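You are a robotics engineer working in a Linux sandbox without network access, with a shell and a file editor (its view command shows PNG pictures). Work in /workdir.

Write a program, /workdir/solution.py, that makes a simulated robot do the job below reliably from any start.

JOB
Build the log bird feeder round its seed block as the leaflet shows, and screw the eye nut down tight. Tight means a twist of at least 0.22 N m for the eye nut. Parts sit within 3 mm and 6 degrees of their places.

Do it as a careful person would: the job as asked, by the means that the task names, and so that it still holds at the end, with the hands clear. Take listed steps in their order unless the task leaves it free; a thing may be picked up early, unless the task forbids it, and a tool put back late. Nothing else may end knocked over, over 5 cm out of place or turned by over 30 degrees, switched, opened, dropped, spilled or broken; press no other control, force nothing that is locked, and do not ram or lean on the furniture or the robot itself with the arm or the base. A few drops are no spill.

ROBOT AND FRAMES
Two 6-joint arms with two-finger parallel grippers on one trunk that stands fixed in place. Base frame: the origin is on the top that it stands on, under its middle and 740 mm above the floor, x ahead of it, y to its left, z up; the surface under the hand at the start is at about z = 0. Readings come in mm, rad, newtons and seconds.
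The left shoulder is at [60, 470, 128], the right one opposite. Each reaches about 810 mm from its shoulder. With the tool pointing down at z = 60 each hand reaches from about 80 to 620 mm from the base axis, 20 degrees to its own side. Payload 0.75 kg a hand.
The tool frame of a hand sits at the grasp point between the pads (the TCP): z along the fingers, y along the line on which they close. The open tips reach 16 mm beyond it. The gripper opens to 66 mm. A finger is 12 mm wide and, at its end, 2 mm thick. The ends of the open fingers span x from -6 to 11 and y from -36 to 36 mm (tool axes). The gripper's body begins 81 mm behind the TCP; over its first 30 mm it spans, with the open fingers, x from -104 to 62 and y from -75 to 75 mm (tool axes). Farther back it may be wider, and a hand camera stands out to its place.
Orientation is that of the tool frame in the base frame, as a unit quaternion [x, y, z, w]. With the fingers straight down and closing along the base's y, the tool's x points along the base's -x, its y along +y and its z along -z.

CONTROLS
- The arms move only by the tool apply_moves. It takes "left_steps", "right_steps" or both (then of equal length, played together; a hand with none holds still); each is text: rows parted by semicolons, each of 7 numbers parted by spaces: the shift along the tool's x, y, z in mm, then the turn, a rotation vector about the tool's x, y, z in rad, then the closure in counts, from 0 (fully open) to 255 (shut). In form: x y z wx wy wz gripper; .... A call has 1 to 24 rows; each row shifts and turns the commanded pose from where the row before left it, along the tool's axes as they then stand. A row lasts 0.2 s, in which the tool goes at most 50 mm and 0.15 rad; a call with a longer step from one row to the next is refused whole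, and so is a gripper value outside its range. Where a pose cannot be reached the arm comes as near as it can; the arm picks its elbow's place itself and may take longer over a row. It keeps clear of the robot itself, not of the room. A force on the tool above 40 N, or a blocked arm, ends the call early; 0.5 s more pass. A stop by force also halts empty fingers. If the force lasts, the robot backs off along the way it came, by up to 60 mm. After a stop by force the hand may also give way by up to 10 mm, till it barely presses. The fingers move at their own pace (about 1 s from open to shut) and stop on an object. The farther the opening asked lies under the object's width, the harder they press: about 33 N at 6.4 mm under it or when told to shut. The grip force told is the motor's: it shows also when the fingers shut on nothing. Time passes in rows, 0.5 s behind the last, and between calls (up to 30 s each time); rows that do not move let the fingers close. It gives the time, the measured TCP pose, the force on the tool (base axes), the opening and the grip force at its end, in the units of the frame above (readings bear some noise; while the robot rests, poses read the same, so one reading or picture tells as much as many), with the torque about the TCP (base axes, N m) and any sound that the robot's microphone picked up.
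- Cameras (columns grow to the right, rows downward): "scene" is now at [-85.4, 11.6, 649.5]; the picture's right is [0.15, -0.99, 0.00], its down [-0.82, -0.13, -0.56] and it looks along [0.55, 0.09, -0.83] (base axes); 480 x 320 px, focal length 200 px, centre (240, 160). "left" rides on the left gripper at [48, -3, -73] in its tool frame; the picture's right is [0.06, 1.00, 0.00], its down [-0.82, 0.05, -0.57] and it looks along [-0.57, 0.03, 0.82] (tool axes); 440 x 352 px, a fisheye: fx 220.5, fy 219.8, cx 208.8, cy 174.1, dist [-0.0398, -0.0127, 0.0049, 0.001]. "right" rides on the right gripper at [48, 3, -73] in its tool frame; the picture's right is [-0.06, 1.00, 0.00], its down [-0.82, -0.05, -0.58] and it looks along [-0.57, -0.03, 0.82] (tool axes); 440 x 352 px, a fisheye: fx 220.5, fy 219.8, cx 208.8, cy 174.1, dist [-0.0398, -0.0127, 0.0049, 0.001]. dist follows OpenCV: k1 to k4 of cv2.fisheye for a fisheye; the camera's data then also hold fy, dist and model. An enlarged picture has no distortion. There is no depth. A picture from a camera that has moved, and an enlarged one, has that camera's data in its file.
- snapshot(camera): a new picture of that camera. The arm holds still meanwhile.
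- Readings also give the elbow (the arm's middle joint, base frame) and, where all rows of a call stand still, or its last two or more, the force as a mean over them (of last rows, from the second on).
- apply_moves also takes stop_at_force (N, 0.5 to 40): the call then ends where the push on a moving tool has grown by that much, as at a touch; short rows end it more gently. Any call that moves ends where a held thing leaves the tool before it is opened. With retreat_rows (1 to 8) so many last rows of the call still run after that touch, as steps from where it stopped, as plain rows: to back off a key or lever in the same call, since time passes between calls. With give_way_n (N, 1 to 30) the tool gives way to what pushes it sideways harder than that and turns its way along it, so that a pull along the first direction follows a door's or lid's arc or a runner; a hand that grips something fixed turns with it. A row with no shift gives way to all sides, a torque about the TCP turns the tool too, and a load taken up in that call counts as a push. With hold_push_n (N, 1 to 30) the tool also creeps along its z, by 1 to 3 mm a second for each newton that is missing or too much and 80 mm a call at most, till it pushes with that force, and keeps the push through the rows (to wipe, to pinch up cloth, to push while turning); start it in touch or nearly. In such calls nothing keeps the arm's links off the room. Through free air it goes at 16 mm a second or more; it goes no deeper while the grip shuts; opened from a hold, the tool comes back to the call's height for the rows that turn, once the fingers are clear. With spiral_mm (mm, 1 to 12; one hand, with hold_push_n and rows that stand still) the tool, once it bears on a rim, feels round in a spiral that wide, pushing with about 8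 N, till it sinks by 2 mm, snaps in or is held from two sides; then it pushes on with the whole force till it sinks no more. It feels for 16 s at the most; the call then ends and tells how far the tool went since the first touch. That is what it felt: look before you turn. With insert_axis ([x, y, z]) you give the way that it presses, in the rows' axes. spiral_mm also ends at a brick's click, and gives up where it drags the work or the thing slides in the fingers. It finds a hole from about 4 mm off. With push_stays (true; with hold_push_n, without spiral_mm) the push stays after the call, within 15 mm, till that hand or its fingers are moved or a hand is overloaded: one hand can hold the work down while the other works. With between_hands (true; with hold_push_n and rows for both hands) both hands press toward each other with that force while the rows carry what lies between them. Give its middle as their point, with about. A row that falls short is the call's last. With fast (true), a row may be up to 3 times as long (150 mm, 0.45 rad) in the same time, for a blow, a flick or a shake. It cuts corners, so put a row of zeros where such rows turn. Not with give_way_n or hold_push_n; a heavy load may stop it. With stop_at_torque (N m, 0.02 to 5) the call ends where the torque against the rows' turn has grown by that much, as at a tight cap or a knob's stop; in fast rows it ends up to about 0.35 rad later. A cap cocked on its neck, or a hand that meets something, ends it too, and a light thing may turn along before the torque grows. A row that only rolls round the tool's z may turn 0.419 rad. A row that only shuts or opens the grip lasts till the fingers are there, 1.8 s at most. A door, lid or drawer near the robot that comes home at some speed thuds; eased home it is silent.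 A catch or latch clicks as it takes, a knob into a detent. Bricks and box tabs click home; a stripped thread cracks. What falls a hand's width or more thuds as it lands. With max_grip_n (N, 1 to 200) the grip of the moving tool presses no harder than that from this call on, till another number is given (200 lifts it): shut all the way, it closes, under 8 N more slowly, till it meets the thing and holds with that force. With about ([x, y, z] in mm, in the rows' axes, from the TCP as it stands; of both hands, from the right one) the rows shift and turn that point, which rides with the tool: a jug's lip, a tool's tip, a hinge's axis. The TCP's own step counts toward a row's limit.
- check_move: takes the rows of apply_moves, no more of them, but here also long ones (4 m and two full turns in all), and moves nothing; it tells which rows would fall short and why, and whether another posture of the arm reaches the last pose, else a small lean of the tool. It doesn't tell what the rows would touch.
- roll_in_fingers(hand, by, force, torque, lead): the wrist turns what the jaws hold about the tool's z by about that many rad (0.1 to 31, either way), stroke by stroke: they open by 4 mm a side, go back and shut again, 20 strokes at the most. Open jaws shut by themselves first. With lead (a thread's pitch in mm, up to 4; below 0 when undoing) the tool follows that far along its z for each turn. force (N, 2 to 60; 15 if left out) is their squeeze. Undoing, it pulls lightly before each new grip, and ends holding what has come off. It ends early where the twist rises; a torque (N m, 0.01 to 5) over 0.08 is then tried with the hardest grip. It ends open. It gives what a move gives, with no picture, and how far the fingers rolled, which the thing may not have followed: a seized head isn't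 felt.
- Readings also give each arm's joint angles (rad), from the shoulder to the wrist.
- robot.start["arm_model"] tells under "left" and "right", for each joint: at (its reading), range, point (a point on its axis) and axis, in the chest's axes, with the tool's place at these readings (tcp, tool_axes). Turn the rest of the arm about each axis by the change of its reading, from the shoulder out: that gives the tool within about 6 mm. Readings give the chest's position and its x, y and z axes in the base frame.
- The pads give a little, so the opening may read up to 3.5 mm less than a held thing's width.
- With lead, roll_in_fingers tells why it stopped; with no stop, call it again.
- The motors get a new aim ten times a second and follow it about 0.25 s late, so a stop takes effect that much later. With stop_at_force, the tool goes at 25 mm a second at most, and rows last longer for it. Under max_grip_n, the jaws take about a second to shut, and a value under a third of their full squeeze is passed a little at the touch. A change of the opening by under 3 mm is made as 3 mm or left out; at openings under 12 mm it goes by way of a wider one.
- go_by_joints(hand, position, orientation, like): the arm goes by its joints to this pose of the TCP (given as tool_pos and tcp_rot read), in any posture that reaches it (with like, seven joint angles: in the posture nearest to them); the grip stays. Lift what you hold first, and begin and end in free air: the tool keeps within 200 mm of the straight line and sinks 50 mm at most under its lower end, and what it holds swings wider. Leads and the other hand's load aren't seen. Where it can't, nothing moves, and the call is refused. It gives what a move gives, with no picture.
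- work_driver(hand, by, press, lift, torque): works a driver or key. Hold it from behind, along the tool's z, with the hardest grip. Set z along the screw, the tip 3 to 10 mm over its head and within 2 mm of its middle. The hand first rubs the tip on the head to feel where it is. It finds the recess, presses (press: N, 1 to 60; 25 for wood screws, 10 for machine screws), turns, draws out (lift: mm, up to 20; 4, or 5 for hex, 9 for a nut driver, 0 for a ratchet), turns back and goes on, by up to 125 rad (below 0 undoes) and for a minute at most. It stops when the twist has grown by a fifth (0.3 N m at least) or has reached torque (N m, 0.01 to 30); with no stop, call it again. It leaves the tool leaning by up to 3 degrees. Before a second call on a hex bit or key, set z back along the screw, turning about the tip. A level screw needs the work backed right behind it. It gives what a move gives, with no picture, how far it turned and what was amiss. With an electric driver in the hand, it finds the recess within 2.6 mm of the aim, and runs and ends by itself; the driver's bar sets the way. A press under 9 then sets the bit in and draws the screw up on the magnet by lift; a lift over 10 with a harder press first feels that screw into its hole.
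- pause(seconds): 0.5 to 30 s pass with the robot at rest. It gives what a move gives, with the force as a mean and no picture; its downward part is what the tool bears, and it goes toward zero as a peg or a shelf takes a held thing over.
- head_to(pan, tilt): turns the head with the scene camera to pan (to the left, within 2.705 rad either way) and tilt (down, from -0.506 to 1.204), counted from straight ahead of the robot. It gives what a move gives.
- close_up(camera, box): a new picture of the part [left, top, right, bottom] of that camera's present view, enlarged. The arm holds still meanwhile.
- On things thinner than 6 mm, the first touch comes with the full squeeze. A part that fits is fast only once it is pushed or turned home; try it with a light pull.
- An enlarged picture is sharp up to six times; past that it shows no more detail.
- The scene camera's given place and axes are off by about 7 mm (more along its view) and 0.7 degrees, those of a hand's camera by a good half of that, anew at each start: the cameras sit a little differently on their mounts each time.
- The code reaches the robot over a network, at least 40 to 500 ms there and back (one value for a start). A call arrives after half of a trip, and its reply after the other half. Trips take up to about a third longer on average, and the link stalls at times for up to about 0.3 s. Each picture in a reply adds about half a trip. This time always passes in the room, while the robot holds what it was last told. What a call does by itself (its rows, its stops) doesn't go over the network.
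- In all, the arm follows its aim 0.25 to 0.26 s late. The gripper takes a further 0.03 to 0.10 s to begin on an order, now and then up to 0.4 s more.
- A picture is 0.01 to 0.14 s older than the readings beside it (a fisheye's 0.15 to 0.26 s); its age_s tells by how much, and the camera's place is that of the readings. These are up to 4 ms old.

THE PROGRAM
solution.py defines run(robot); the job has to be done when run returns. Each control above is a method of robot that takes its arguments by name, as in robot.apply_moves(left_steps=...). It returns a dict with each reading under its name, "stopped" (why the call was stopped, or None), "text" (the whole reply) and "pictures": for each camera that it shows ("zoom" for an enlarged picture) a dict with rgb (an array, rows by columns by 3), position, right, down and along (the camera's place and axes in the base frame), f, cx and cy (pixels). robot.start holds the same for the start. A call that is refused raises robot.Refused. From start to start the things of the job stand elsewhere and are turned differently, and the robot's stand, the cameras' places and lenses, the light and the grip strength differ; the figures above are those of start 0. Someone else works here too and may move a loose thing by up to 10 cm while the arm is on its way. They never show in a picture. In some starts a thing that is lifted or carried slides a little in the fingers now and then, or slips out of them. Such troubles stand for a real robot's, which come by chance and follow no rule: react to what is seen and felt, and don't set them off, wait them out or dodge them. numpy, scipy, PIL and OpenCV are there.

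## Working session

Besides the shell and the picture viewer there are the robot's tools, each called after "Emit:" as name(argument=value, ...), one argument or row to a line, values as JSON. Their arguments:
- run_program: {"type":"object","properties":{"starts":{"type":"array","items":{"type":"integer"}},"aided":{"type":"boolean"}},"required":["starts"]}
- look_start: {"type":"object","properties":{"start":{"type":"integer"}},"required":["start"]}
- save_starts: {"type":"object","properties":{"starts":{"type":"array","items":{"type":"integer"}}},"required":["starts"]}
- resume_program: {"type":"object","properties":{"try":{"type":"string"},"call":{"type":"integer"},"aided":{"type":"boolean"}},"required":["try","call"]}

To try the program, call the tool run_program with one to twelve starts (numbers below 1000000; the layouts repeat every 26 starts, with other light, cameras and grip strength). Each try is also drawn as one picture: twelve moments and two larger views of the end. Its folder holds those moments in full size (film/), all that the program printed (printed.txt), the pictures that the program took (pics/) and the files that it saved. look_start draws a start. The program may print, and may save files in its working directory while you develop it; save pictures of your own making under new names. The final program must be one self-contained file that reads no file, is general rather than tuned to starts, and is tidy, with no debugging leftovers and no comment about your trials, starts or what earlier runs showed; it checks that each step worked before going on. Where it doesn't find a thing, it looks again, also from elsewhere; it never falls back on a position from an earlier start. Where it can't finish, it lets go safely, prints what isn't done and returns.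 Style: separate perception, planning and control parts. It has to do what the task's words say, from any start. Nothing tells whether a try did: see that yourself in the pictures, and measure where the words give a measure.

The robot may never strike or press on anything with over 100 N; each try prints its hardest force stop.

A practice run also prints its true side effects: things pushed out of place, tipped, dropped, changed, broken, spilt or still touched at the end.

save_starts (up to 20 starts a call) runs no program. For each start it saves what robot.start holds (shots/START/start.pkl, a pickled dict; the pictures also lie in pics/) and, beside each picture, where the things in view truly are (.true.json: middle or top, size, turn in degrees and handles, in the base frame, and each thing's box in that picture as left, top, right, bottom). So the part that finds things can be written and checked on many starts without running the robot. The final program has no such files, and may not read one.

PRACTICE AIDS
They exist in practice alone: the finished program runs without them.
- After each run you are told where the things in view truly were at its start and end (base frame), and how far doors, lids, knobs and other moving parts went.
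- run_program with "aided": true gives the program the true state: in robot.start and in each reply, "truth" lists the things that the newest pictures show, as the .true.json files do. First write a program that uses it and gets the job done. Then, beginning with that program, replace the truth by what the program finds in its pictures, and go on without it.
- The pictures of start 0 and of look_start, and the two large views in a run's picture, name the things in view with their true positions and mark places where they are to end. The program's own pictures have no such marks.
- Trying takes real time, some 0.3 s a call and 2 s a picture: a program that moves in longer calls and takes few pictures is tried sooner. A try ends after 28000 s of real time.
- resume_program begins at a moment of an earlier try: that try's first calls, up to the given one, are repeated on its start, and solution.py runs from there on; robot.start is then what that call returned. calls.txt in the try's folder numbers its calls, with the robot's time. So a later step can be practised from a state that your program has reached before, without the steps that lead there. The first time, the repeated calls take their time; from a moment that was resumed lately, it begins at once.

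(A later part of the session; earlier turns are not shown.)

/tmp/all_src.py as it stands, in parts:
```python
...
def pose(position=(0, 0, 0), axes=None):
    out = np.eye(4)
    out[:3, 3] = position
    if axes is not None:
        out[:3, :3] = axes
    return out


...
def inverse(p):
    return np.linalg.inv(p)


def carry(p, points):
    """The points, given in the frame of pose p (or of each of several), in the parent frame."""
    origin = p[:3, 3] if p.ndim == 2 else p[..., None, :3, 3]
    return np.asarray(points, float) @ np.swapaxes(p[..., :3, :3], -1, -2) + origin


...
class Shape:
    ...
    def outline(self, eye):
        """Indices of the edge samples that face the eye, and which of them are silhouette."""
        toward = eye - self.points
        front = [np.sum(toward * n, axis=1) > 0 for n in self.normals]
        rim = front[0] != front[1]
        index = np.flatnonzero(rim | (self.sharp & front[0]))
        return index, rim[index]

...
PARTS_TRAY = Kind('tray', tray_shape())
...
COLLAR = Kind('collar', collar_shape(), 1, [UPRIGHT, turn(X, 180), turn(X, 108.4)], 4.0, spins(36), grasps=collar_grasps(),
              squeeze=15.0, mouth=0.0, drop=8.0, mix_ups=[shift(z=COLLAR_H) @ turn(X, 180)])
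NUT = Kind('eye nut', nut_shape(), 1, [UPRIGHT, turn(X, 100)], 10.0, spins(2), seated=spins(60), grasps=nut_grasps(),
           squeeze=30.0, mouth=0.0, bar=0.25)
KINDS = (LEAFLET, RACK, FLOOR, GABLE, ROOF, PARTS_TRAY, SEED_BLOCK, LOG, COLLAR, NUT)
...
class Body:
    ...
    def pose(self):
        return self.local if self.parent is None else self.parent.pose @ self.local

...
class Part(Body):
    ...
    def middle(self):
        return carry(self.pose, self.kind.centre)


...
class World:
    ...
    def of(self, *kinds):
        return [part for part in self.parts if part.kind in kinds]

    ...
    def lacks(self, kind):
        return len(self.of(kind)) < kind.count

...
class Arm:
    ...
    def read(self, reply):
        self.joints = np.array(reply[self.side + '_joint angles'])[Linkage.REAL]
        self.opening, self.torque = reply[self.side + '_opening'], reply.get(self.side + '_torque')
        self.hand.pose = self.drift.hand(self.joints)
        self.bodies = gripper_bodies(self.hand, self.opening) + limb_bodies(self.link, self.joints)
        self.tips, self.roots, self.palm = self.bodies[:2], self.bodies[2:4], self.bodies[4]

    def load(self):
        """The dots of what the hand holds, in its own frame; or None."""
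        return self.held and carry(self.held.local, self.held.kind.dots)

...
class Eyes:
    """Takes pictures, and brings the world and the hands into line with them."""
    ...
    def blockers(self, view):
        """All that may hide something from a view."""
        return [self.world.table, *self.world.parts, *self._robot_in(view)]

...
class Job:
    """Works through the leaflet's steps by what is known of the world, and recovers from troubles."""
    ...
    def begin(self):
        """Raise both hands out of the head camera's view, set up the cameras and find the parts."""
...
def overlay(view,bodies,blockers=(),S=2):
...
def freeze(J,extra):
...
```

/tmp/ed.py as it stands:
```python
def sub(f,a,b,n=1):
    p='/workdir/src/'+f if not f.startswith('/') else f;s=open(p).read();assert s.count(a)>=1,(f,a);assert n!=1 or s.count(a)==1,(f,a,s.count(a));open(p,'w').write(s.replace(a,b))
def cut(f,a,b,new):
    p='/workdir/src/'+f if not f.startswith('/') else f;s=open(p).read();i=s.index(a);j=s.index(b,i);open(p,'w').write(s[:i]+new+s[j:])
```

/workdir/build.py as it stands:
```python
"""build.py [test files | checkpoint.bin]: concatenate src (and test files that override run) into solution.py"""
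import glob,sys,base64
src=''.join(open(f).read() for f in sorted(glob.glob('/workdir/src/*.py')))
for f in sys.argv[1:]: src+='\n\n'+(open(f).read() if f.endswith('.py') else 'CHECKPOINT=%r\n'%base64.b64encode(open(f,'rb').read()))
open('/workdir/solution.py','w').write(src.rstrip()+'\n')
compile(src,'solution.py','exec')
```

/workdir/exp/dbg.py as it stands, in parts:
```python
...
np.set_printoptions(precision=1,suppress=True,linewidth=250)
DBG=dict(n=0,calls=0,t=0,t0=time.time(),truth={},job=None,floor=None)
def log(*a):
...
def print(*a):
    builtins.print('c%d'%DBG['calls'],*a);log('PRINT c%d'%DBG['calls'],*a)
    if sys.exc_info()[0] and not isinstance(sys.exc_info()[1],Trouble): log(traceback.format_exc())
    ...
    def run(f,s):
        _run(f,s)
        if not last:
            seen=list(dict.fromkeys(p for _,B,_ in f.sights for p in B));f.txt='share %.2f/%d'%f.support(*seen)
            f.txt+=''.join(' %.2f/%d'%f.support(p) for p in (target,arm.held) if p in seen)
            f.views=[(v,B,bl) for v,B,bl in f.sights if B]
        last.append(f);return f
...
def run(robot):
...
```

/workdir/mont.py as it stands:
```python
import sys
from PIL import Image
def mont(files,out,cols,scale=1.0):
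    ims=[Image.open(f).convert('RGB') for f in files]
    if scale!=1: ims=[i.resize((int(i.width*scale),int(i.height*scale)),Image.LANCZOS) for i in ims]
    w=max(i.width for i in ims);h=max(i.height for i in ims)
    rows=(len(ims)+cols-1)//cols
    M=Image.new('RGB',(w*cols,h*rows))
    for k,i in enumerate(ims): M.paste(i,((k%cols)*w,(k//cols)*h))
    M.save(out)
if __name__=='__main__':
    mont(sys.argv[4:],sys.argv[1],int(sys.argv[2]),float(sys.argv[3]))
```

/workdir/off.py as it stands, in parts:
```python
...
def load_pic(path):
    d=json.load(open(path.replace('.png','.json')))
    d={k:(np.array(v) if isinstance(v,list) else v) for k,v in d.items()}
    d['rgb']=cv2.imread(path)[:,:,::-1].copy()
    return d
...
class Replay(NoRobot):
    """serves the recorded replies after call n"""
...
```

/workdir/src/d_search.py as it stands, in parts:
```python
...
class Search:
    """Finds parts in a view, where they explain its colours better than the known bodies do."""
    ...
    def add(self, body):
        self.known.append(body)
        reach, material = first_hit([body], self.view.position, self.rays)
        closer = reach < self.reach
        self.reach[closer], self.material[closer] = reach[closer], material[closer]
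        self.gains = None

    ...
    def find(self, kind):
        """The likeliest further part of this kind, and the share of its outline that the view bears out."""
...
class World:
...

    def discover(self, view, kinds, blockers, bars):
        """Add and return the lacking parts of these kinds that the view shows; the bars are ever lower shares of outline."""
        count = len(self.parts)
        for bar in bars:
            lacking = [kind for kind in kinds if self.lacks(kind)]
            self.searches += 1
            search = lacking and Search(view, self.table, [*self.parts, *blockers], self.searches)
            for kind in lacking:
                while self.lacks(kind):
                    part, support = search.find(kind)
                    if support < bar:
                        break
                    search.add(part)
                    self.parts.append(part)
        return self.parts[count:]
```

View /workdir/m.png

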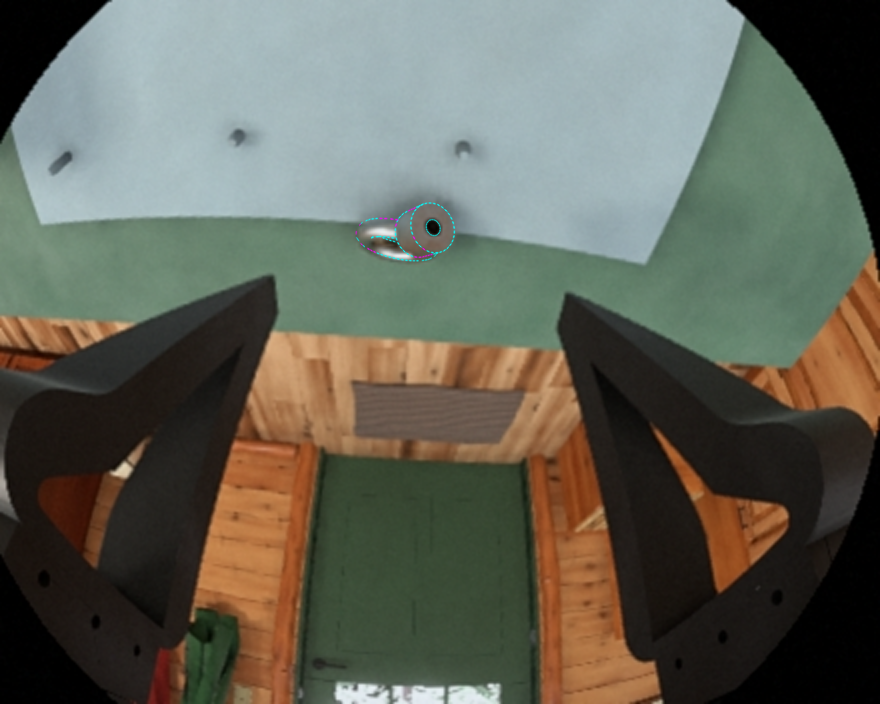

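```bash
cd /workdir; python3 build.py exp/dbg.py; cp -r src src_043; python3 - <<'E'
import resource,subprocess,sys
subprocess.run([sys.executable,'mock.py','0'])
print(resource.getrusage(resource.RUSAGE_CHILDREN).ru_maxrss/1024)
E
free -m; df -h /workdir | tail -1
```

```text
0 Hlog*2 Hgab OK | cpu 24
524.02734375
               total        used        free      shared  buff/cache   available
Mem:            3984         408        3424          13         400        3575
Swap:              0           0           0
/dev/vda        252G  4.7G   77G   6% /
```

Emit:
run_program(
  starts=[87,91,86,101,104,107,108,110,114,116],
  aided=true,
)

```text
start 87: the program ran to its end; ended at 21 s after 26 calls; force stops 0; side effects: none; picture: runs/043_start87/film.png
truly, at the start (base frame, mm): feeder floor middle [419.0, -54.0, 103.0], turned 91.0 degrees; notched log middle [548.0, -386.0, 26.0], turned 90.0 degrees; notched log middle [548.0, -234.0, 26.0], turned 90.0 degrees; notched log middle [504.0, -386.0, 26.0], turned 90.0 degrees; notched log middle [504.0, -234.0, 26.0], turned 90.0 degrees; notched log middle [460.0, -386.0, 26.0], turned 90.0 degrees; notched log middle [460.0, -234.0, 26.0], turned 90.0 degrees; notched log middle [416.0, -386.0, 26.0], turned 90.0 degrees; notched log middle [416.0, -234.0, 26.0], turned 90.0 degrees; notched log middle [372.0, -386.0, 26.0], turned 90.0 degrees; notched log middle [372.0, -234.0, 26.0], turned 90.0 degrees; seed block middle [534.0, 132.0, 49.0], turned 88.0 degrees; gable middle [400.0, 117.0, 46.0], turned 178.0 degrees; gable middle [402.0, 161.0, 46.0], turned 178.0 degrees; feeder roof middle [406.0, 333.0, 47.0], turned -76.0 degrees; copper collar middle [570.0, 349.0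, 16.0], turned 119.0 degrees
truly, at the end (base frame, mm): feeder floor middle [419.0, -54.0, 103.0], turned 91.0 degrees; notched log middle [548.0, -386.0, 26.0], turned 90.0 degrees; notched log middle [548.0, -234.0, 26.0], turned 90.0 degrees; notched log middle [504.0, -386.0, 26.0], turned 90.0 degrees; notched log middle [504.0, -234.0, 26.0], turned 90.0 degrees; notched log middle [460.0, -386.0, 26.0], turned 90.0 degrees; notched log middle [460.0, -234.0, 26.0], turned 90.0 degrees; notched log middle [416.0, -386.0, 26.0], turned 90.0 degrees; notched log middle [416.0, -234.0, 26.0], turned 90.0 degrees; notched log middle [372.0, -386.0, 26.0], turned 90.0 degrees; notched log middle [372.0, -234.0, 26.0], turned 90.0 degrees; seed block middle [534.0, 132.0, 49.0], turned 88.0 degrees; gable middle [400.0, 117.0, 46.0], turned 178.0 degrees; gable middle [402.0, 161.0, 46.0], turned 178.0 degrees; feeder roof middle [406.0, 333.0, 47.0], turned -76.0 degrees; copper collar middle [570.0, 349.0, 16.0], turned 119.0 degrees
ind(kind)
                    ~~~~~~~~~~~^^^^^^
  File "solution.py", line 1168, in find
    return self._find_nut()
           ~~~~~~~~~~~~~~^^
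  File "solution.py", line 1160, in _find_nut
    share = best_fit([(view, [nut], self.known)], nut, guesses, rest_belief(NUT, 6.0, 10.0))[0]
            ~~~~~~~~^^^^^^^^^^^^^^^^^^^^^^^^^^^^^^^^^^^^^^^^^^^^^^^^^^^^^^^^^^^^^^^^^^^^^^^^
  File "solution.py", line 2929, in best_fit
    p=part.pose;r=_bestfit(s,part,starts,b);DBG['rec']+=' BEST %s %.2f'%(D6(part.pose,p),r[0]);return r
                                            ~~~^^^^^^^
KeyError: 'rec'

c26 Not done. Still to be put in place: 1 x seed block, 2 x log, 2 x log, 2 x log, 2 x log, 2 x log, 2 x gable, 1 x roof, 1 x collar, 1 x eye nut; then the eye nut has to be tightened.
c26 t 20 real 87

start 91: the program ran to its end; ended at 18 s after 26 calls; force stops 0; side effects: none; picture: runs/043_start91/film.png
truly, at the start (base frame, mm): feeder floor middle [488.0, 57.0, 103.0], turned 93.0 degrees; notched log middle [598.0, -286.0, 26.0], turned 90.0 degrees; notched log middle [598.0, -134.0, 26.0], turned 90.0 degrees; notched log middle [554.0, -286.0, 26.0], turned 90.0 degrees; notched log middle [554.0, -134.0, 26.0], turned 90.0 degrees; notched log middle [510.0, -286.0, 26.0], turned 90.0 degrees; notched log middle [510.0, -134.0, 26.0], turned 90.0 degrees; notched log middle [466.0, -286.0, 26.0], turned 90.0 degrees; notched log middle [466.0, -134.0, 26.0], turned 90.0 degrees; notched log middle [422.0, -286.0, 26.0], turned 90.0 degrees; notched log middle [422.0, -134.0, 26.0], turned 90.0 degrees; seed block middle [701.0, 218.0, 26.0], turned -95.0 degrees; gable middle [457.0, 202.0, 46.0], turned 178.0 degrees; gable middle [458.0, 246.0, 46.0], turned 178.0 degrees; feeder roof middle [467.0, 384.0, 48.0], turned 88.0 degrees; copper collar middle [593.0, 309.0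, 16.0], turned 88.0 degrees
truly, at the end (base frame, mm): feeder floor middle [488.0, 57.0, 103.0], turned 93.0 degrees; notched log middle [598.0, -286.0, 26.0], turned 90.0 degrees; notched log middle [598.0, -134.0, 26.0], turned 90.0 degrees; notched log middle [554.0, -286.0, 26.0], turned 90.0 degrees; notched log middle [554.0, -134.0, 26.0], turned 90.0 degrees; notched log middle [510.0, -286.0, 26.0], turned 90.0 degrees; notched log middle [510.0, -134.0, 26.0], turned 90.0 degrees; notched log middle [466.0, -286.0, 26.0], turned 90.0 degrees; notched log middle [466.0, -134.0, 26.0], turned 90.0 degrees; notched log middle [422.0, -286.0, 26.0], turned 90.0 degrees; notched log middle [422.0, -134.0, 26.0], turned 90.0 degrees; seed block middle [701.0, 218.0, 26.0], turned -95.0 degrees; gable middle [457.0, 202.0, 46.0], turned 178.0 degrees; gable middle [458.0, 246.0, 46.0], turned 178.0 degrees; feeder roof middle [467.0, 384.0, 48.0], turned 88.0 degrees; copper collar middle [593.0, 309.0, 16.0], turned 88.0 degrees
ind(kind)
                    ~~~~~~~~~~~^^^^^^
  File "solution.py", line 1168, in find
    return self._find_nut()
           ~~~~~~~~~~~~~~^^
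  File "solution.py", line 1160, in _find_nut
    share = best_fit([(view, [nut], self.known)], nut, guesses, rest_belief(NUT, 6.0, 10.0))[0]
            ~~~~~~~~^^^^^^^^^^^^^^^^^^^^^^^^^^^^^^^^^^^^^^^^^^^^^^^^^^^^^^^^^^^^^^^^^^^^^^^^
  File "solution.py", line 2929, in best_fit
    p=part.pose;r=_bestfit(s,part,starts,b);DBG['rec']+=' BEST %s %.2f'%(D6(part.pose,p),r[0]);return r
                                            ~~~^^^^^^^
KeyError: 'rec'

c26 Not done. Still to be put in place: 1 x seed block, 2 x log, 2 x log, 2 x log, 2 x log, 2 x log, 2 x gable, 1 x roof, 1 x collar, 1 x eye nut; then the eye nut has to be tightened.
c26 t 17 real 62

start 86: the program ran to its end; ended at 20 s after 26 calls; force stops 0; side effects: none; picture: runs/043_start86/film.png
truly, at the start (base frame, mm): feeder floor middle [490.0, 38.0, 103.0], turned 90.0 degrees; notched log middle [598.0, -336.0, 26.0], turned 90.0 degrees; notched log middle [598.0, -184.0, 26.0], turned 90.0 degrees; notched log middle [554.0, -336.0, 26.0], turned 90.0 degrees; notched log middle [554.0, -184.0, 26.0], turned 90.0 degrees; notched log middle [510.0, -336.0, 26.0], turned 90.0 degrees; notched log middle [510.0, -184.0, 26.0], turned 90.0 degrees; notched log middle [466.0, -336.0, 26.0], turned 90.0 degrees; notched log middle [466.0, -184.0, 26.0], turned 90.0 degrees; notched log middle [422.0, -336.0, 26.0], turned 90.0 degrees; notched log middle [422.0, -184.0, 26.0], turned 90.0 degrees; seed block middle [599.0, 189.0, 49.0], turned 88.0 degrees; gable middle [466.0, 173.0, 46.0], turned 178.0 degrees; gable middle [467.0, 217.0, 46.0], turned 178.0 degrees; feeder roof middle [476.0, 355.0, 48.0], turned 88.0 degrees; copper collar middle [591.0, 300.0,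 16.0], turned 118.0 degrees
truly, at the end (base frame, mm): feeder floor middle [490.0, 38.0, 103.0], turned 90.0 degrees; notched log middle [598.0, -336.0, 26.0], turned 90.0 degrees; notched log middle [598.0, -184.0, 26.0], turned 90.0 degrees; notched log middle [554.0, -336.0, 26.0], turned 90.0 degrees; notched log middle [554.0, -184.0, 26.0], turned 90.0 degrees; notched log middle [510.0, -336.0, 26.0], turned 90.0 degrees; notched log middle [510.0, -184.0, 26.0], turned 90.0 degrees; notched log middle [466.0, -336.0, 26.0], turned 90.0 degrees; notched log middle [466.0, -184.0, 26.0], turned 90.0 degrees; notched log middle [422.0, -336.0, 26.0], turned 90.0 degrees; notched log middle [422.0, -184.0, 26.0], turned 90.0 degrees; seed block middle [599.0, 189.0, 49.0], turned 88.0 degrees; gable middle [466.0, 173.0, 46.0], turned 178.0 degrees; gable middle [467.0, 217.0, 46.0], turned 178.0 degrees; feeder roof middle [476.0, 355.0, 48.0], turned 88.0 degrees; copper collar middle [591.0, 300.0, 16.0], turned 118.0 degrees
ind(kind)
                    ~~~~~~~~~~~^^^^^^
  File "solution.py", line 1168, in find
    return self._find_nut()
           ~~~~~~~~~~~~~~^^
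  File "solution.py", line 1160, in _find_nut
    share = best_fit([(view, [nut], self.known)], nut, guesses, rest_belief(NUT, 6.0, 10.0))[0]
            ~~~~~~~~^^^^^^^^^^^^^^^^^^^^^^^^^^^^^^^^^^^^^^^^^^^^^^^^^^^^^^^^^^^^^^^^^^^^^^^^
  File "solution.py", line 2929, in best_fit
    p=part.pose;r=_bestfit(s,part,starts,b);DBG['rec']+=' BEST %s %.2f'%(D6(part.pose,p),r[0]);return r
                                            ~~~^^^^^^^
KeyError: 'rec'

c26 Not done. Still to be put in place: 1 x seed block, 2 x log, 2 x log, 2 x log, 2 x log, 2 x log, 2 x gable, 1 x roof, 1 x collar, 1 x eye nut; then the eye nut has to be tightened.
c26 t 19 real 77

start 101: the program ran to its end; ended at 26 s after 26 calls; force stops 0; side effects: none; picture: runs/043_start101/film.png
truly, at the start (base frame, mm): feeder floor middle [478.0, 61.0, 103.0], turned 90.0 degrees; notched log middle [598.0, -286.0, 26.0], turned 90.0 degrees; notched log middle [598.0, -134.0, 26.0], turned 90.0 degrees; notched log middle [554.0, -286.0, 26.0], turned 90.0 degrees; notched log middle [554.0, -134.0, 26.0], turned 90.0 degrees; notched log middle [510.0, -286.0, 26.0], turned 90.0 degrees; notched log middle [510.0, -134.0, 26.0], turned 90.0 degrees; notched log middle [466.0, -286.0, 26.0], turned 90.0 degrees; notched log middle [466.0, -134.0, 26.0], turned 90.0 degrees; notched log middle [422.0, -286.0, 26.0], turned 90.0 degrees; notched log middle [324.0, -221.0, 11.0], turned -125.0 degrees; seed block middle [692.0, 205.0, 26.0], turned -87.0 degrees; gable middle [455.0, 210.0, 46.0], turned 179.0 degrees; gable middle [456.0, 254.0, 46.0], turned 179.0 degrees; feeder roof middle [412.0, 442.0, 43.0], turned -105.0 degrees; eye nut middle [602.0, 396.0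, 18.0], turned -102.0 degrees
truly, at the end (base frame, mm): feeder floor middle [478.0, 61.0, 103.0], turned 90.0 degrees; notched log middle [598.0, -286.0, 26.0], turned 90.0 degrees; notched log middle [598.0, -134.0, 26.0], turned 90.0 degrees; notched log middle [554.0, -286.0, 26.0], turned 90.0 degrees; notched log middle [554.0, -134.0, 26.0], turned 90.0 degrees; notched log middle [510.0, -286.0, 26.0], turned 90.0 degrees; notched log middle [510.0, -134.0, 26.0], turned 90.0 degrees; notched log middle [466.0, -286.0, 26.0], turned 90.0 degrees; notched log middle [466.0, -134.0, 26.0], turned 90.0 degrees; notched log middle [422.0, -286.0, 26.0], turned 90.0 degrees; notched log middle [324.0, -221.0, 11.0], turned -125.0 degrees; seed block middle [692.0, 205.0, 26.0], turned -87.0 degrees; gable middle [455.0, 210.0, 46.0], turned 179.0 degrees; gable middle [456.0, 254.0, 46.0], turned 179.0 degrees; feeder roof middle [412.0, 442.0, 43.0], turned -105.0 degrees; copper collar middle [618.0, 339.0, 16.0], turned 121.0 degrees
ind(kind)
                    ~~~~~~~~~~~^^^^^^
  File "solution.py", line 1168, in find
    return self._find_nut()
           ~~~~~~~~~~~~~~^^
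  File "solution.py", line 1160, in _find_nut
    share = best_fit([(view, [nut], self.known)], nut, guesses, rest_belief(NUT, 6.0, 10.0))[0]
            ~~~~~~~~^^^^^^^^^^^^^^^^^^^^^^^^^^^^^^^^^^^^^^^^^^^^^^^^^^^^^^^^^^^^^^^^^^^^^^^^
  File "solution.py", line 2929, in best_fit
    p=part.pose;r=_bestfit(s,part,starts,b);DBG['rec']+=' BEST %s %.2f'%(D6(part.pose,p),r[0]);return r
                                            ~~~^^^^^^^
KeyError: 'rec'

c26 Not done. Still to be put in place: 1 x seed block, 2 x log, 2 x log, 2 x log, 2 x log, 2 x log, 2 x gable, 1 x roof, 1 x collar, 1 x eye nut; then the eye nut has to be tightened.
c26 t 23 real 77

start 104: the program ran to its end; ended at 23 s after 26 calls; force stops 0; side effects: none; picture: runs/043_start104/film.png
truly, at the start (base frame, mm): feeder floor middle [445.0, 30.0, 103.0], turned 94.0 degrees; notched log middle [598.0, -336.0, 26.0], turned 90.0 degrees; notched log middle [598.0, -184.0, 26.0], turned 90.0 degrees; notched log middle [554.0, -336.0, 26.0], turned 90.0 degrees; notched log middle [554.0, -184.0, 26.0], turned 90.0 degrees; notched log middle [510.0, -336.0, 26.0], turned 90.0 degrees; notched log middle [510.0, -184.0, 26.0], turned 90.0 degrees; notched log middle [466.0, -336.0, 26.0], turned 90.0 degrees; notched log middle [466.0, -184.0, 26.0], turned 90.0 degrees; notched log middle [422.0, -336.0, 26.0], turned 90.0 degrees; notched log middle [422.0, -184.0, 26.0], turned 90.0 degrees; seed block middle [584.0, 187.0, 49.0], turned 93.0 degrees; gable middle [452.0, 161.0, 46.0], turned -177.0 degrees; gable middle [450.0, 205.0, 46.0], turned -177.0 degrees; feeder roof middle [395.0, 363.0, 42.0], turned 25.0 degrees; copper collar middle [573.0, 250.0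, 16.0], turned 1.0 degrees
truly, at the end (base frame, mm): feeder floor middle [445.0, 30.0, 103.0], turned 94.0 degrees; notched log middle [598.0, -336.0, 26.0], turned 90.0 degrees; notched log middle [598.0, -184.0, 26.0], turned 90.0 degrees; notched log middle [554.0, -336.0, 26.0], turned 90.0 degrees; notched log middle [554.0, -184.0, 26.0], turned 90.0 degrees; notched log middle [510.0, -336.0, 26.0], turned 90.0 degrees; notched log middle [510.0, -184.0, 26.0], turned 90.0 degrees; notched log middle [466.0, -336.0, 26.0], turned 90.0 degrees; notched log middle [466.0, -184.0, 26.0], turned 90.0 degrees; notched log middle [422.0, -336.0, 26.0], turned 90.0 degrees; notched log middle [422.0, -184.0, 26.0], turned 90.0 degrees; seed block middle [584.0, 187.0, 49.0], turned 93.0 degrees; gable middle [452.0, 161.0, 46.0], turned -177.0 degrees; gable middle [450.0, 205.0, 46.0], turned -177.0 degrees; feeder roof middle [395.0, 363.0, 42.0], turned 25.0 degrees; eye nut middle [604.0, 348.0, 17.0], turned 73.0 degrees
ind(kind)
                    ~~~~~~~~~~~^^^^^^
  File "solution.py", line 1168, in find
    return self._find_nut()
           ~~~~~~~~~~~~~~^^
  File "solution.py", line 1160, in _find_nut
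    share = best_fit([(view, [nut], self.known)], nut, guesses, rest_belief(NUT, 6.0, 10.0))[0]
            ~~~~~~~~^^^^^^^^^^^^^^^^^^^^^^^^^^^^^^^^^^^^^^^^^^^^^^^^^^^^^^^^^^^^^^^^^^^^^^^^
  File "solution.py", line 2929, in best_fit
    p=part.pose;r=_bestfit(s,part,starts,b);DBG['rec']+=' BEST %s %.2f'%(D6(part.pose,p),r[0]);return r
                                            ~~~^^^^^^^
KeyError: 'rec'

c26 Not done. Still to be put in place: 1 x seed block, 2 x log, 2 x log, 2 x log, 2 x log, 2 x log, 2 x gable, 1 x roof, 1 x collar, 1 x eye nut; then the eye nut has to be tightened.
c26 t 22 real 87

start 107: the program ran to its end; ended at 19 s after 26 calls; force stops 0; side effects: none; picture: runs/043_start107/film.png
truly, at the start (base frame, mm): feeder floor middle [423.0, 61.0, 103.0], turned 89.0 degrees; notched log middle [548.0, -286.0, 26.0], turned 90.0 degrees; notched log middle [548.0, -134.0, 26.0], turned 90.0 degrees; notched log middle [504.0, -286.0, 26.0], turned 90.0 degrees; notched log middle [504.0, -134.0, 26.0], turned 90.0 degrees; notched log middle [460.0, -286.0, 26.0], turned 90.0 degrees; notched log middle [460.0, -134.0, 26.0], turned 90.0 degrees; notched log middle [416.0, -286.0, 26.0], turned 90.0 degrees; notched log middle [416.0, -134.0, 26.0], turned 90.0 degrees; notched log middle [372.0, -286.0, 26.0], turned 90.0 degrees; notched log middle [372.0, -134.0, 26.0], turned 90.0 degrees; seed block middle [580.0, 186.0, 49.0], turned -148.0 degrees; gable middle [419.0, 200.0, 46.0], turned -180.0 degrees; gable middle [419.0, 244.0, 46.0], turned -180.0 degrees; feeder roof middle [347.0, 429.0, 42.0], turned -17.0 degrees; copper collar middle [574.0, 344.0, 16.0], turned 38.0 degrees
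truly, at the end (base frame, mm): feeder floor middle [423.0, 61.0, 103.0], turned 89.0 degrees; notched log middle [548.0, -286.0, 26.0], turned 90.0 degrees; notched log middle [548.0, -134.0, 26.0], turned 90.0 degrees; notched log middle [504.0, -286.0, 26.0], turned 90.0 degrees; notched log middle [504.0, -134.0, 26.0], turned 90.0 degrees; notched log middle [460.0, -286.0, 26.0], turned 90.0 degrees; notched log middle [460.0, -134.0, 26.0], turned 90.0 degrees; notched log middle [416.0, -286.0, 26.0], turned 90.0 degrees; notched log middle [416.0, -134.0, 26.0], turned 90.0 degrees; notched log middle [372.0, -286.0, 26.0], turned 90.0 degrees; notched log middle [372.0, -134.0, 26.0], turned 90.0 degrees; seed block middle [580.0, 186.0, 49.0], turned -148.0 degrees; gable middle [419.0, 200.0, 46.0], turned -180.0 degrees; gable middle [419.0, 244.0, 46.0], turned -180.0 degrees; feeder roof middle [347.0, 429.0, 42.0], turned -17.0 degrees; copper collar middle [574.0, 344.0, 16.0], turned 38.0 degrees
ind(kind)
                    ~~~~~~~~~~~^^^^^^
  File "solution.py", line 1168, in find
    return self._find_nut()
           ~~~~~~~~~~~~~~^^
  File "solution.py", line 1160, in _find_nut
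    share = best_fit([(view, [nut], self.known)], nut, guesses, rest_belief(NUT, 6.0, 10.0))[0]
            ~~~~~~~~^^^^^^^^^^^^^^^^^^^^^^^^^^^^^^^^^^^^^^^^^^^^^^^^^^^^^^^^^^^^^^^^^^^^^^^^
  File "solution.py", line 2929, in best_fit
    p=part.pose;r=_bestfit(s,part,starts,b);DBG['rec']+=' BEST %s %.2f'%(D6(part.pose,p),r[0]);return r
                                            ~~~^^^^^^^
KeyError: 'rec'

c26 Not done. Still to be put in place: 1 x seed block, 2 x log, 2 x log, 2 x log, 2 x log, 2 x log, 2 x gable, 1 x roof, 1 x collar, 1 x eye nut; then the eye nut has to be tightened.
c26 t 18 real 70

start 108: the program ran to its end; ended at 23 s after 26 calls; force stops 0; side effects: none; picture: runs/043_start108/film.png
truly, at the start (base frame, mm): feeder floor middle [461.0, 55.0, 103.0], turned 75.0 degrees; notched log middle [596.0, -298.0, 26.0], turned 90.0 degrees; notched log middle [597.0, -146.0, 26.0], turned 90.0 degrees; notched log middle [552.0, -298.0, 26.0], turned 90.0 degrees; notched log middle [553.0, -146.0, 26.0], turned 90.0 degrees; notched log middle [508.0, -298.0, 26.0], turned 90.0 degrees; notched log middle [509.0, -146.0, 26.0], turned 90.0 degrees; notched log middle [464.0, -297.0, 26.0], turned 90.0 degrees; notched log middle [465.0, -145.0, 26.0], turned 90.0 degrees; notched log middle [420.0, -297.0, 26.0], turned 90.0 degrees; notched log middle [421.0, -145.0, 26.0], turned 90.0 degrees; seed block middle [666.0, 133.0, 27.0], turned -160.0 degrees; gable middle [471.0, 210.0, 46.0], turned -177.0 degrees; gable middle [469.0, 254.0, 46.0], turned -177.0 degrees; feeder roof middle [459.0, 398.0, 48.0], turned -92.0 degrees; eye nut middle [593.0, 374.0, 18.0], turned 6.0 degrees
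truly, at the end (base frame, mm): feeder floor middle [461.0, 55.0, 103.0], turned 75.0 degrees; notched log middle [596.0, -298.0, 26.0], turned 90.0 degrees; notched log middle [597.0, -146.0, 26.0], turned 90.0 degrees; notched log middle [552.0, -298.0, 26.0], turned 90.0 degrees; notched log middle [553.0, -146.0, 26.0], turned 90.0 degrees; notched log middle [508.0, -298.0, 26.0], turned 90.0 degrees; notched log middle [509.0, -146.0, 26.0], turned 90.0 degrees; notched log middle [464.0, -297.0, 26.0], turned 90.0 degrees; notched log middle [465.0, -145.0, 26.0], turned 90.0 degrees; notched log middle [420.0, -297.0, 26.0], turned 90.0 degrees; notched log middle [421.0, -145.0, 26.0], turned 90.0 degrees; seed block middle [666.0, 133.0, 27.0], turned -160.0 degrees; gable middle [471.0, 210.0, 46.0], turned -177.0 degrees; gable middle [469.0, 254.0, 46.0], turned -177.0 degrees; feeder roof middle [459.0, 398.0, 48.0], turned -92.0 degrees; copper collar middle [614.0, 323.0, 16.0], turned -39.0 degrees
ind(kind)
                    ~~~~~~~~~~~^^^^^^
  File "solution.py", line 1168, in find
    return self._find_nut()
           ~~~~~~~~~~~~~~^^
  File "solution.py", line 1160, in _find_nut
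    share = best_fit([(view, [nut], self.known)], nut, guesses, rest_belief(NUT, 6.0, 10.0))[0]
            ~~~~~~~~^^^^^^^^^^^^^^^^^^^^^^^^^^^^^^^^^^^^^^^^^^^^^^^^^^^^^^^^^^^^^^^^^^^^^^^^
  File "solution.py", line 2929, in best_fit
    p=part.pose;r=_bestfit(s,part,starts,b);DBG['rec']+=' BEST %s %.2f'%(D6(part.pose,p),r[0]);return r
                                            ~~~^^^^^^^
KeyError: 'rec'

c26 Not done. Still to be put in place: 1 x seed block, 2 x log, 2 x log, 2 x log, 2 x log, 2 x log, 2 x gable, 1 x roof, 1 x collar, 1 x eye nut; then the eye nut has to be tightened.
c26 t 21 real 91

start 110: the program ran to its end; ended at 23 s after 26 calls; force stops 0; side effects: none; picture: runs/043_start110/film.png
truly, at the start (base frame, mm): feeder floor middle [453.0, 80.0, 103.0], turned 83.0 degrees; notched log middle [598.0, -286.0, 26.0], turned 90.0 degrees; notched log middle [598.0, -134.0, 26.0], turned 90.0 degrees; notched log middle [554.0, -286.0, 26.0], turned 90.0 degrees; notched log middle [554.0, -134.0, 26.0], turned 90.0 degrees; notched log middle [510.0, -286.0, 26.0], turned 90.0 degrees; notched log middle [510.0, -134.0, 26.0], turned 90.0 degrees; notched log middle [466.0, -286.0, 26.0], turned 90.0 degrees; notched log middle [466.0, -134.0, 26.0], turned 90.0 degrees; notched log middle [422.0, -286.0, 26.0], turned 90.0 degrees; notched log middle [369.0, -120.0, 11.0], turned 99.0 degrees; seed block middle [600.0, 142.0, 27.0], turned -11.0 degrees; gable middle [451.0, 227.0, 46.0], turned -179.0 degrees; gable middle [450.0, 271.0, 46.0], turned -179.0 degrees; feeder roof middle [451.0, 433.0, 48.0], turned 175.0 degrees; copper collar middle [598.0, 357.0, 16.0], turned 11.0 degrees
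truly, at the end (base frame, mm): feeder floor middle [453.0, 80.0, 103.0], turned 83.0 degrees; notched log middle [598.0, -286.0, 26.0], turned 90.0 degrees; notched log middle [598.0, -134.0, 26.0], turned 90.0 degrees; notched log middle [554.0, -286.0, 26.0], turned 90.0 degrees; notched log middle [554.0, -134.0, 26.0], turned 90.0 degrees; notched log middle [510.0, -286.0, 26.0], turned 90.0 degrees; notched log middle [510.0, -134.0, 26.0], turned 90.0 degrees; notched log middle [466.0, -286.0, 26.0], turned 90.0 degrees; notched log middle [466.0, -134.0, 26.0], turned 90.0 degrees; notched log middle [422.0, -286.0, 26.0], turned 90.0 degrees; notched log middle [369.0, -120.0, 11.0], turned 99.0 degrees; seed block middle [600.0, 142.0, 27.0], turned -11.0 degrees; gable middle [451.0, 227.0, 46.0], turned -179.0 degrees; gable middle [450.0, 271.0, 46.0], turned -179.0 degrees; feeder roof middle [451.0, 433.0, 48.0], turned 175.0 degrees; copper collar middle [598.0, 357.0, 16.0], turned 11.0 degrees
ind(kind)
                    ~~~~~~~~~~~^^^^^^
  File "solution.py", line 1168, in find
    return self._find_nut()
           ~~~~~~~~~~~~~~^^
  File "solution.py", line 1160, in _find_nut
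    share = best_fit([(view, [nut], self.known)], nut, guesses, rest_belief(NUT, 6.0, 10.0))[0]
            ~~~~~~~~^^^^^^^^^^^^^^^^^^^^^^^^^^^^^^^^^^^^^^^^^^^^^^^^^^^^^^^^^^^^^^^^^^^^^^^^
  File "solution.py", line 2929, in best_fit
    p=part.pose;r=_bestfit(s,part,starts,b);DBG['rec']+=' BEST %s %.2f'%(D6(part.pose,p),r[0]);return r
                                            ~~~^^^^^^^
KeyError: 'rec'

c26 Not done. Still to be put in place: 1 x seed block, 2 x log, 2 x log, 2 x log, 2 x log, 2 x log, 2 x gable, 1 x roof, 1 x collar, 1 x eye nut; then the eye nut has to be tightened.
c26 t 21 real 83

start 114: the program ran to its end; ended at 24 s after 26 calls; force stops 0; side effects: none; picture: runs/043_start114/film.png
truly, at the start (base frame, mm): feeder floor middle [412.0, 78.0, 103.0], turned 88.0 degrees; notched log middle [548.0, -286.0, 26.0], turned 90.0 degrees; notched log middle [548.0, -134.0, 26.0], turned 90.0 degrees; notched log middle [504.0, -286.0, 26.0], turned 90.0 degrees; notched log middle [504.0, -134.0, 26.0], turned 90.0 degrees; notched log middle [460.0, -286.0, 26.0], turned 90.0 degrees; notched log middle [460.0, -134.0, 26.0], turned 90.0 degrees; notched log middle [416.0, -286.0, 26.0], turned 90.0 degrees; notched log middle [416.0, -134.0, 26.0], turned 90.0 degrees; notched log middle [372.0, -286.0, 26.0], turned 90.0 degrees; notched log middle [372.0, -134.0, 26.0], turned 90.0 degrees; seed block middle [583.0, 251.0, 49.0], turned 43.0 degrees; gable middle [414.0, 215.0, 46.0], turned -179.0 degrees; gable middle [413.0, 259.0, 46.0], turned -179.0 degrees; feeder roof middle [388.0, 427.0, 48.0], turned 127.0 degrees; copper collar middle [553.0, 351.0, 16.0], turned 93.0 degrees
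truly, at the end (base frame, mm): feeder floor middle [412.0, 78.0, 103.0], turned 88.0 degrees; notched log middle [548.0, -286.0, 26.0], turned 90.0 degrees; notched log middle [548.0, -134.0, 26.0], turned 90.0 degrees; notched log middle [504.0, -286.0, 26.0], turned 90.0 degrees; notched log middle [504.0, -134.0, 26.0], turned 90.0 degrees; notched log middle [460.0, -286.0, 26.0], turned 90.0 degrees; notched log middle [460.0, -134.0, 26.0], turned 90.0 degrees; notched log middle [416.0, -286.0, 26.0], turned 90.0 degrees; notched log middle [416.0, -134.0, 26.0], turned 90.0 degrees; notched log middle [372.0, -286.0, 26.0], turned 90.0 degrees; notched log middle [372.0, -134.0, 26.0], turned 90.0 degrees; seed block middle [583.0, 251.0, 49.0], turned 43.0 degrees; gable middle [414.0, 215.0, 46.0], turned -179.0 degrees; gable middle [413.0, 259.0, 46.0], turned -179.0 degrees; feeder roof middle [388.0, 427.0, 48.0], turned 127.0 degrees; copper collar middle [553.0, 351.0, 16.0], turned 93.0 degrees
ind(kind)
                    ~~~~~~~~~~~^^^^^^
  File "solution.py", line 1168, in find
    return self._find_nut()
           ~~~~~~~~~~~~~~^^
  File "solution.py", line 1160, in _find_nut
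    share = best_fit([(view, [nut], self.known)], nut, guesses, rest_belief(NUT, 6.0, 10.0))[0]
            ~~~~~~~~^^^^^^^^^^^^^^^^^^^^^^^^^^^^^^^^^^^^^^^^^^^^^^^^^^^^^^^^^^^^^^^^^^^^^^^^
  File "solution.py", line 2929, in best_fit
    p=part.pose;r=_bestfit(s,part,starts,b);DBG['rec']+=' BEST %s %.2f'%(D6(part.pose,p),r[0]);return r
                                            ~~~^^^^^^^
KeyError: 'rec'

c26 Not done. Still to be put in place: 1 x seed block, 2 x log, 2 x log, 2 x log, 2 x log, 2 x log, 2 x gable, 1 x roof, 1 x collar, 1 x eye nut; then the eye nut has to be tightened.
c26 t 22 real 82

start 116: the program ran to its end; ended at 21 s after 26 calls; force stops 0; side effects: none; picture: runs/043_start116/film.png
truly, at the start (base frame, mm): feeder floor middle [469.0, 0.0, 103.0], turned 91.0 degrees; notched log middle [598.0, -336.0, 26.0], turned 90.0 degrees; notched log middle [598.0, -184.0, 26.0], turned 90.0 degrees; notched log middle [554.0, -336.0, 26.0], turned 90.0 degrees; notched log middle [554.0, -184.0, 26.0], turned 90.0 degrees; notched log middle [510.0, -336.0, 26.0], turned 90.0 degrees; notched log middle [510.0, -184.0, 26.0], turned 90.0 degrees; notched log middle [466.0, -336.0, 26.0], turned 90.0 degrees; notched log middle [466.0, -184.0, 26.0], turned 90.0 degrees; notched log middle [422.0, -336.0, 26.0], turned 90.0 degrees; notched log middle [422.0, -184.0, 26.0], turned 90.0 degrees; seed block middle [586.0, 161.0, 49.0], turned 81.0 degrees; gable middle [452.0, 161.0, 46.0], turned 171.0 degrees; gable middle [458.0, 205.0, 46.0], turned 171.0 degrees; feeder roof middle [484.0, 341.0, 48.0], turned 81.0 degrees; copper collar middle [599.0, 250.0, 16.0], turned 81.0 degrees
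truly, at the end (base frame, mm): feeder floor middle [469.0, 0.0, 103.0], turned 91.0 degrees; notched log middle [598.0, -336.0, 26.0], turned 90.0 degrees; notched log middle [598.0, -184.0, 26.0], turned 90.0 degrees; notched log middle [554.0, -336.0, 26.0], turned 90.0 degrees; notched log middle [554.0, -184.0, 26.0], turned 90.0 degrees; notched log middle [510.0, -336.0, 26.0], turned 90.0 degrees; notched log middle [510.0, -184.0, 26.0], turned 90.0 degrees; notched log middle [466.0, -336.0, 26.0], turned 90.0 degrees; notched log middle [466.0, -184.0, 26.0], turned 90.0 degrees; notched log middle [422.0, -336.0, 26.0], turned 90.0 degrees; notched log middle [422.0, -184.0, 26.0], turned 90.0 degrees; seed block middle [586.0, 161.0, 49.0], turned 81.0 degrees; gable middle [452.0, 161.0, 46.0], turned 171.0 degrees; gable middle [458.0, 205.0, 46.0], turned 171.0 degrees; feeder roof middle [484.0, 341.0, 48.0], turned 81.0 degrees; eye nut middle [602.0, 362.0, 18.0], turned 43.0 degrees
ind(kind)
                    ~~~~~~~~~~~^^^^^^
  File "solution.py", line 1168, in find
    return self._find_nut()
           ~~~~~~~~~~~~~~^^
  File "solution.py", line 1160, in _find_nut
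    share = best_fit([(view, [nut], self.known)], nut, guesses, rest_belief(NUT, 6.0, 10.0))[0]
            ~~~~~~~~^^^^^^^^^^^^^^^^^^^^^^^^^^^^^^^^^^^^^^^^^^^^^^^^^^^^^^^^^^^^^^^^^^^^^^^^
  File "solution.py", line 2929, in best_fit
    p=part.pose;r=_bestfit(s,part,starts,b);DBG['rec']+=' BEST %s %.2f'%(D6(part.pose,p),r[0]);return r
                                            ~~~^^^^^^^
KeyError: 'rec'

c26 Not done. Still to be put in place: 1 x seed block, 2 x log, 2 x log, 2 x log, 2 x log, 2 x log, 2 x gable, 1 x roof, 1 x collar, 1 x eye nut; then the eye nut has to be tightened.
c26 t 20 real 82
```

```bash
cd /workdir && head -4 /tmp/mon.txt; sed -i "s/DBG=dict(n=0,/DBG=dict(rec='',n=0,/" exp/dbg.py && cat > /tmp/t44.py <<'E'
import sys;sys.path.insert(0,'/workdir')
from off import *
for s in sys.argv[1:]:
    rb=Replay('043_start'+s);n=int(s)%26
    st=pickle.load(open(f'/workdir/shots/{n}/start.pkl','rb'))
    R=rb.R;rb.start=st;DBG['calls']=0
    for side in ('left','right','scene'):
        p=glob.glob(f'/workdir/runs/043_start{s}/pics/000_{side}.png')
        if p: st['pictures'][side]=load_pic(p[0])
    J=Job(rb);DBG['job']=J
    try: J.begin()
    except KeyError as e: print('end of record',e)
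    print(s,[(p.kind.name,p.middle.round(),p.pose[:3,2]) for p in J.world.of(NUT,COLLAR)],[k.name for k in KINDS if J.world.lacks(k)])
E
QUIET=1 python3 /tmp/t44.py 104 107 108 110 114 116 2>&1 | tail -14
```

```text
16:34:22 378 1 0.90 1.27 1.07 2/125 9548
16:35:22 1532 33 0.45 1.07 1.01 3/158 9624
16:36:22 2196 33 5.33 2.24 1.41 10/167 9679
end of record 27
104 [('collar', array([575., 240.,  15.]), array([0., 0., 1.])), ('eye nut', array([ 288., -379.,   23.]), array([-0.5, -0. ,  0.9]))] []
end of record 27
107 [('collar', array([584., 345.,  15.]), array([-0., -0., -1.]))] ['log', 'eye nut']
end of record 27
108 [('collar', array([613., 311.,  15.]), array([0., 0., 1.])), ('eye nut', array([591., 363.,  20.]), array([ 0.3, -0.9, -0.3]))] []
end of record 27
110 [('collar', array([588., 366.,  15.]), array([0., 0., 1.])), ('eye nut', array([592., -71.,  24.]), array([-0.2,  1. , -0.2]))] ['log']
end of record 27
114 [('collar', array([564., 351.,  15.]), array([0., 0., 1.])), ('eye nut', array([558., -79.,  25.]), array([-0.2,  1. , -0.2]))] ['log']
end of record 27
116 [('collar', array([617., 269.,  15.]), array([ 0.,  0., -1.])), ('eye nut', array([481., 104.,  35.]), array([ 0.6, -0.1,  0.8]))] []
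```

```bash
cd /workdir && cat >> /tmp/t44.py <<'E'
    cv2.imwrite(f'/tmp/pano{s}.png',overlay(DBG['pano'],J.world.parts,J.eyes.blockers(DBG['pano']),1))
E
QUIET=1 python3 /tmp/t44.py 110 104 2>&1 | tail -1; python3 mont.py m.png 1 0.8 /tmp/pano110.png /tmp/pano104.png
```

```text
104 [('collar', array([575., 240.,  15.]), array([0., 0., 1.])), ('eye nut', array([ 288., -379.,   23.]), array([-0.5, -0. ,  0.9]))] []
```

View /workdir/m.png

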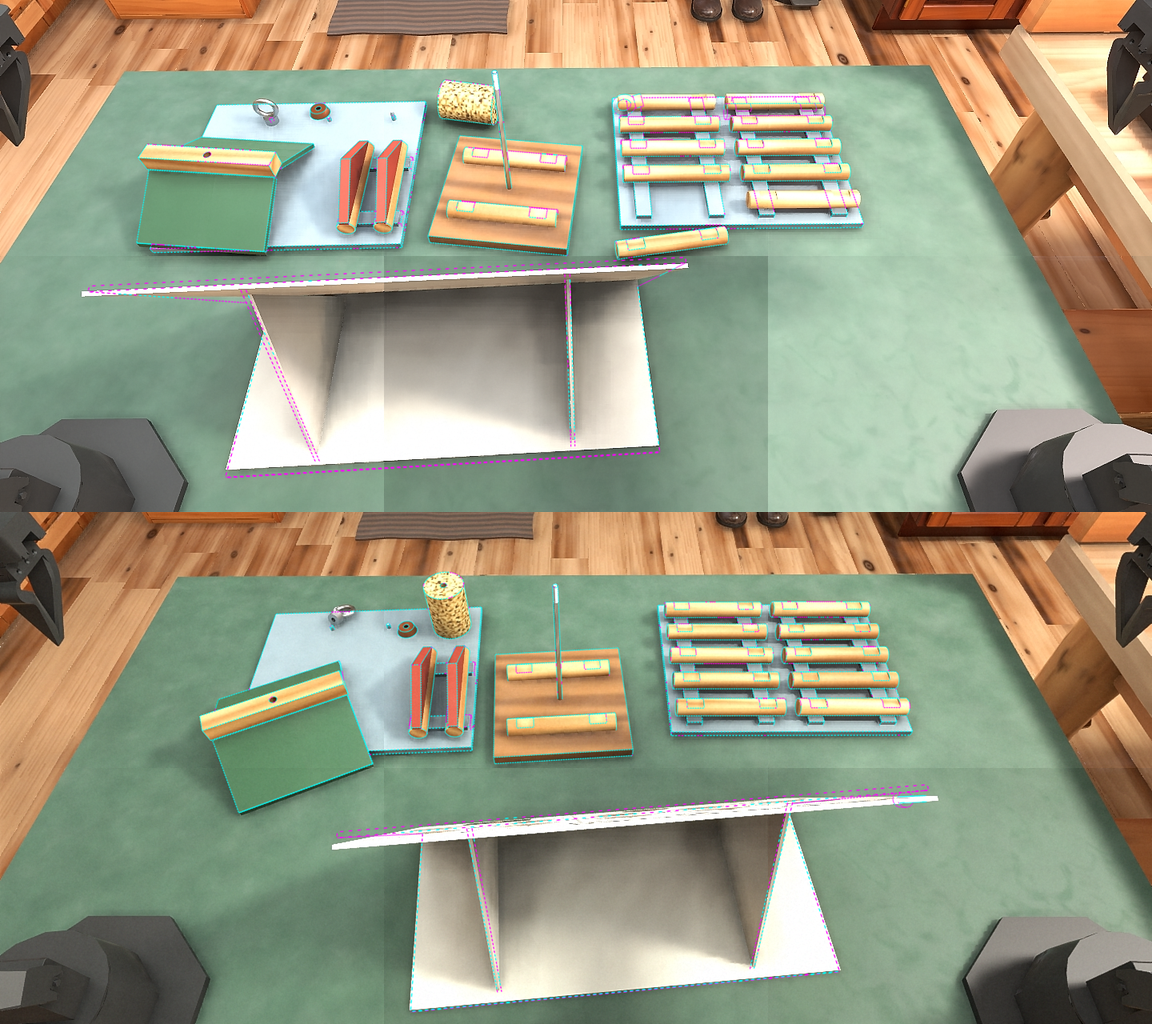

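```bash
cd /workdir && cat > /tmp/e2.py <<'E'
exec(open('/tmp/ed.py').read())
cut('d_search.py','    def discover(self','        return self.parts[count:]','''    def discover(self, view, kinds, blockers, bars):
        """Add and return the lacking parts of these kinds that the view shows; the bars are ever lower shares of outline.

        The nut comes last, since bits of other things look like it.
        """
        count = len(self.parts)
        rounds = [(bar, [kind for kind in kinds if kind is not NUT]) for bar in bars] + [(bars[-1], [NUT] * (NUT in kinds))]
        for bar, sought in rounds:
            lacking = [kind for kind in sought if self.lacks(kind)]
            self.searches += 1
            search = lacking and Search(view, self.table, [*self.parts, *blockers], self.searches)
            for kind in lacking:
                while self.lacks(kind):
                    part, support = search.find(kind)
                    if support < bar:
                        break
                    search.add(part)
                    self.parts.append(part)
''')
E
python3 /tmp/e2.py; cat t39.py | head -20; cat > t44.py <<'E'
"""first survey on recorded runs; caches the state before the nut search"""
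import sys;sys.path.insert(0,'/workdir')
from off import *
def first(run):
    s=run.split('start')[1];rb=Replay(run);st=pickle.load(open(f'/workdir/shots/{int(s)%26}/start.pkl','rb'));rb.start=st;DBG['calls']=0
    J=Job(rb);DBG['job']=J
    try: J.begin()
    except (KeyError,AssertionError,Trouble) as e: pass
    return J
if __name__=='__main__':
  for run in sys.argv[1:]:
    fs=Eyes.first_survey
    def stop(s): fs(s);raise KeyError
    Eyes.first_survey=stop;t0=time.time();J=first(run);Eyes.first_survey=fs;w=J.world
    tray=w.of(PARTS_TRAY)[0]
    print(run,'%.0fs'%(time.time()-t0),[(carry(inverse(tray.pose),p.middle).round(),p.pose[:3,2]) for p in w.of(NUT)],[k.name for k in KINDS if w.lacks(k)],flush=True)
    cv2.imwrite(f'/tmp/pano{run}.png',overlay(DBG['pano'],w.parts,J.eyes.blockers(DBG['pano']),1))
    open(f'/tmp/first{run}.bin','wb').write(freeze(J,DBG['pano']))
E
export OMP_NUM_THREADS=1 QUIET=1; (python3 t44.py 043_start{104,107,108,110,114} > /tmp/a.txt 2>&1 & python3 t44.py 043_start{116,87,91,86,101} > /tmp/b.txt 2>&1; wait); cat /tmp/a.txt /tmp/b.txt | cut -c1-200
```

```text
from dev import *
import t14
class FakeRig:
    arms=[]
    def bodies(s): return []
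ims=[]
_f=Search._find_nut
def f(s):
    r=_f(s);print('   ',r[0] and r[0].middle.round(),'%.2f'%r[1]);return r
Search._find_nut=f
for s in map(int,sys.argv[2:]):
    p,Zs=pickle.load(open(f'runs/012_start{s}/data.pkl','rb'))
    w=World();e=Eyes(FakeRig(),w);e._picture=lambda c,box=None:p
    e._panorama=lambda:View(t14.pano(s),e.head)
    print(s);e._survey_anew();v=e._panorama()
    for q in w.of(NUT):
        im=overlay(v,[q],w.parts,3);ims.append(cv2.getRectSubPix(im,(400,400),tuple(map(float,3*v.project(q.middle)))))
grid(ims,4,sys.argv[1])
043_start104 21s [(array([-229., -656.,   23.]), array([-0.5, -0. ,  0.9]))] []
043_start107 23s [] ['log', 'eye nut']
043_start108 21s [(array([86., 28., 20.]), array([ 0.3, -0.9, -0.3]))] []
043_start110 24s [(array([88., 60., 33.]), array([-0.,  0.,  1.]))] []
043_start114 23s [(array([121.,  78.,  15.]), array([-0.9, -0.5, -0. ]))] []
043_start116 20s [(array([ -26., -205.,   35.]), array([ 0.6, -0.1,  0.8]))] []
043_start87 22s [(array([122.,  44.,  16.]), array([ 0.5, -0.8, -0.3]))] []
043_start91 20s [(array([88., 60., 32.]), array([-0., -0.,  1.]))] []
043_start86 21s [(array([  87., -413.,   33.]), array([-0.5,  0.3,  0.8]))] []
043_start101 22s [(array([98., 59., 20.]), array([-0.9,  0.3, -0.2]))] []
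```

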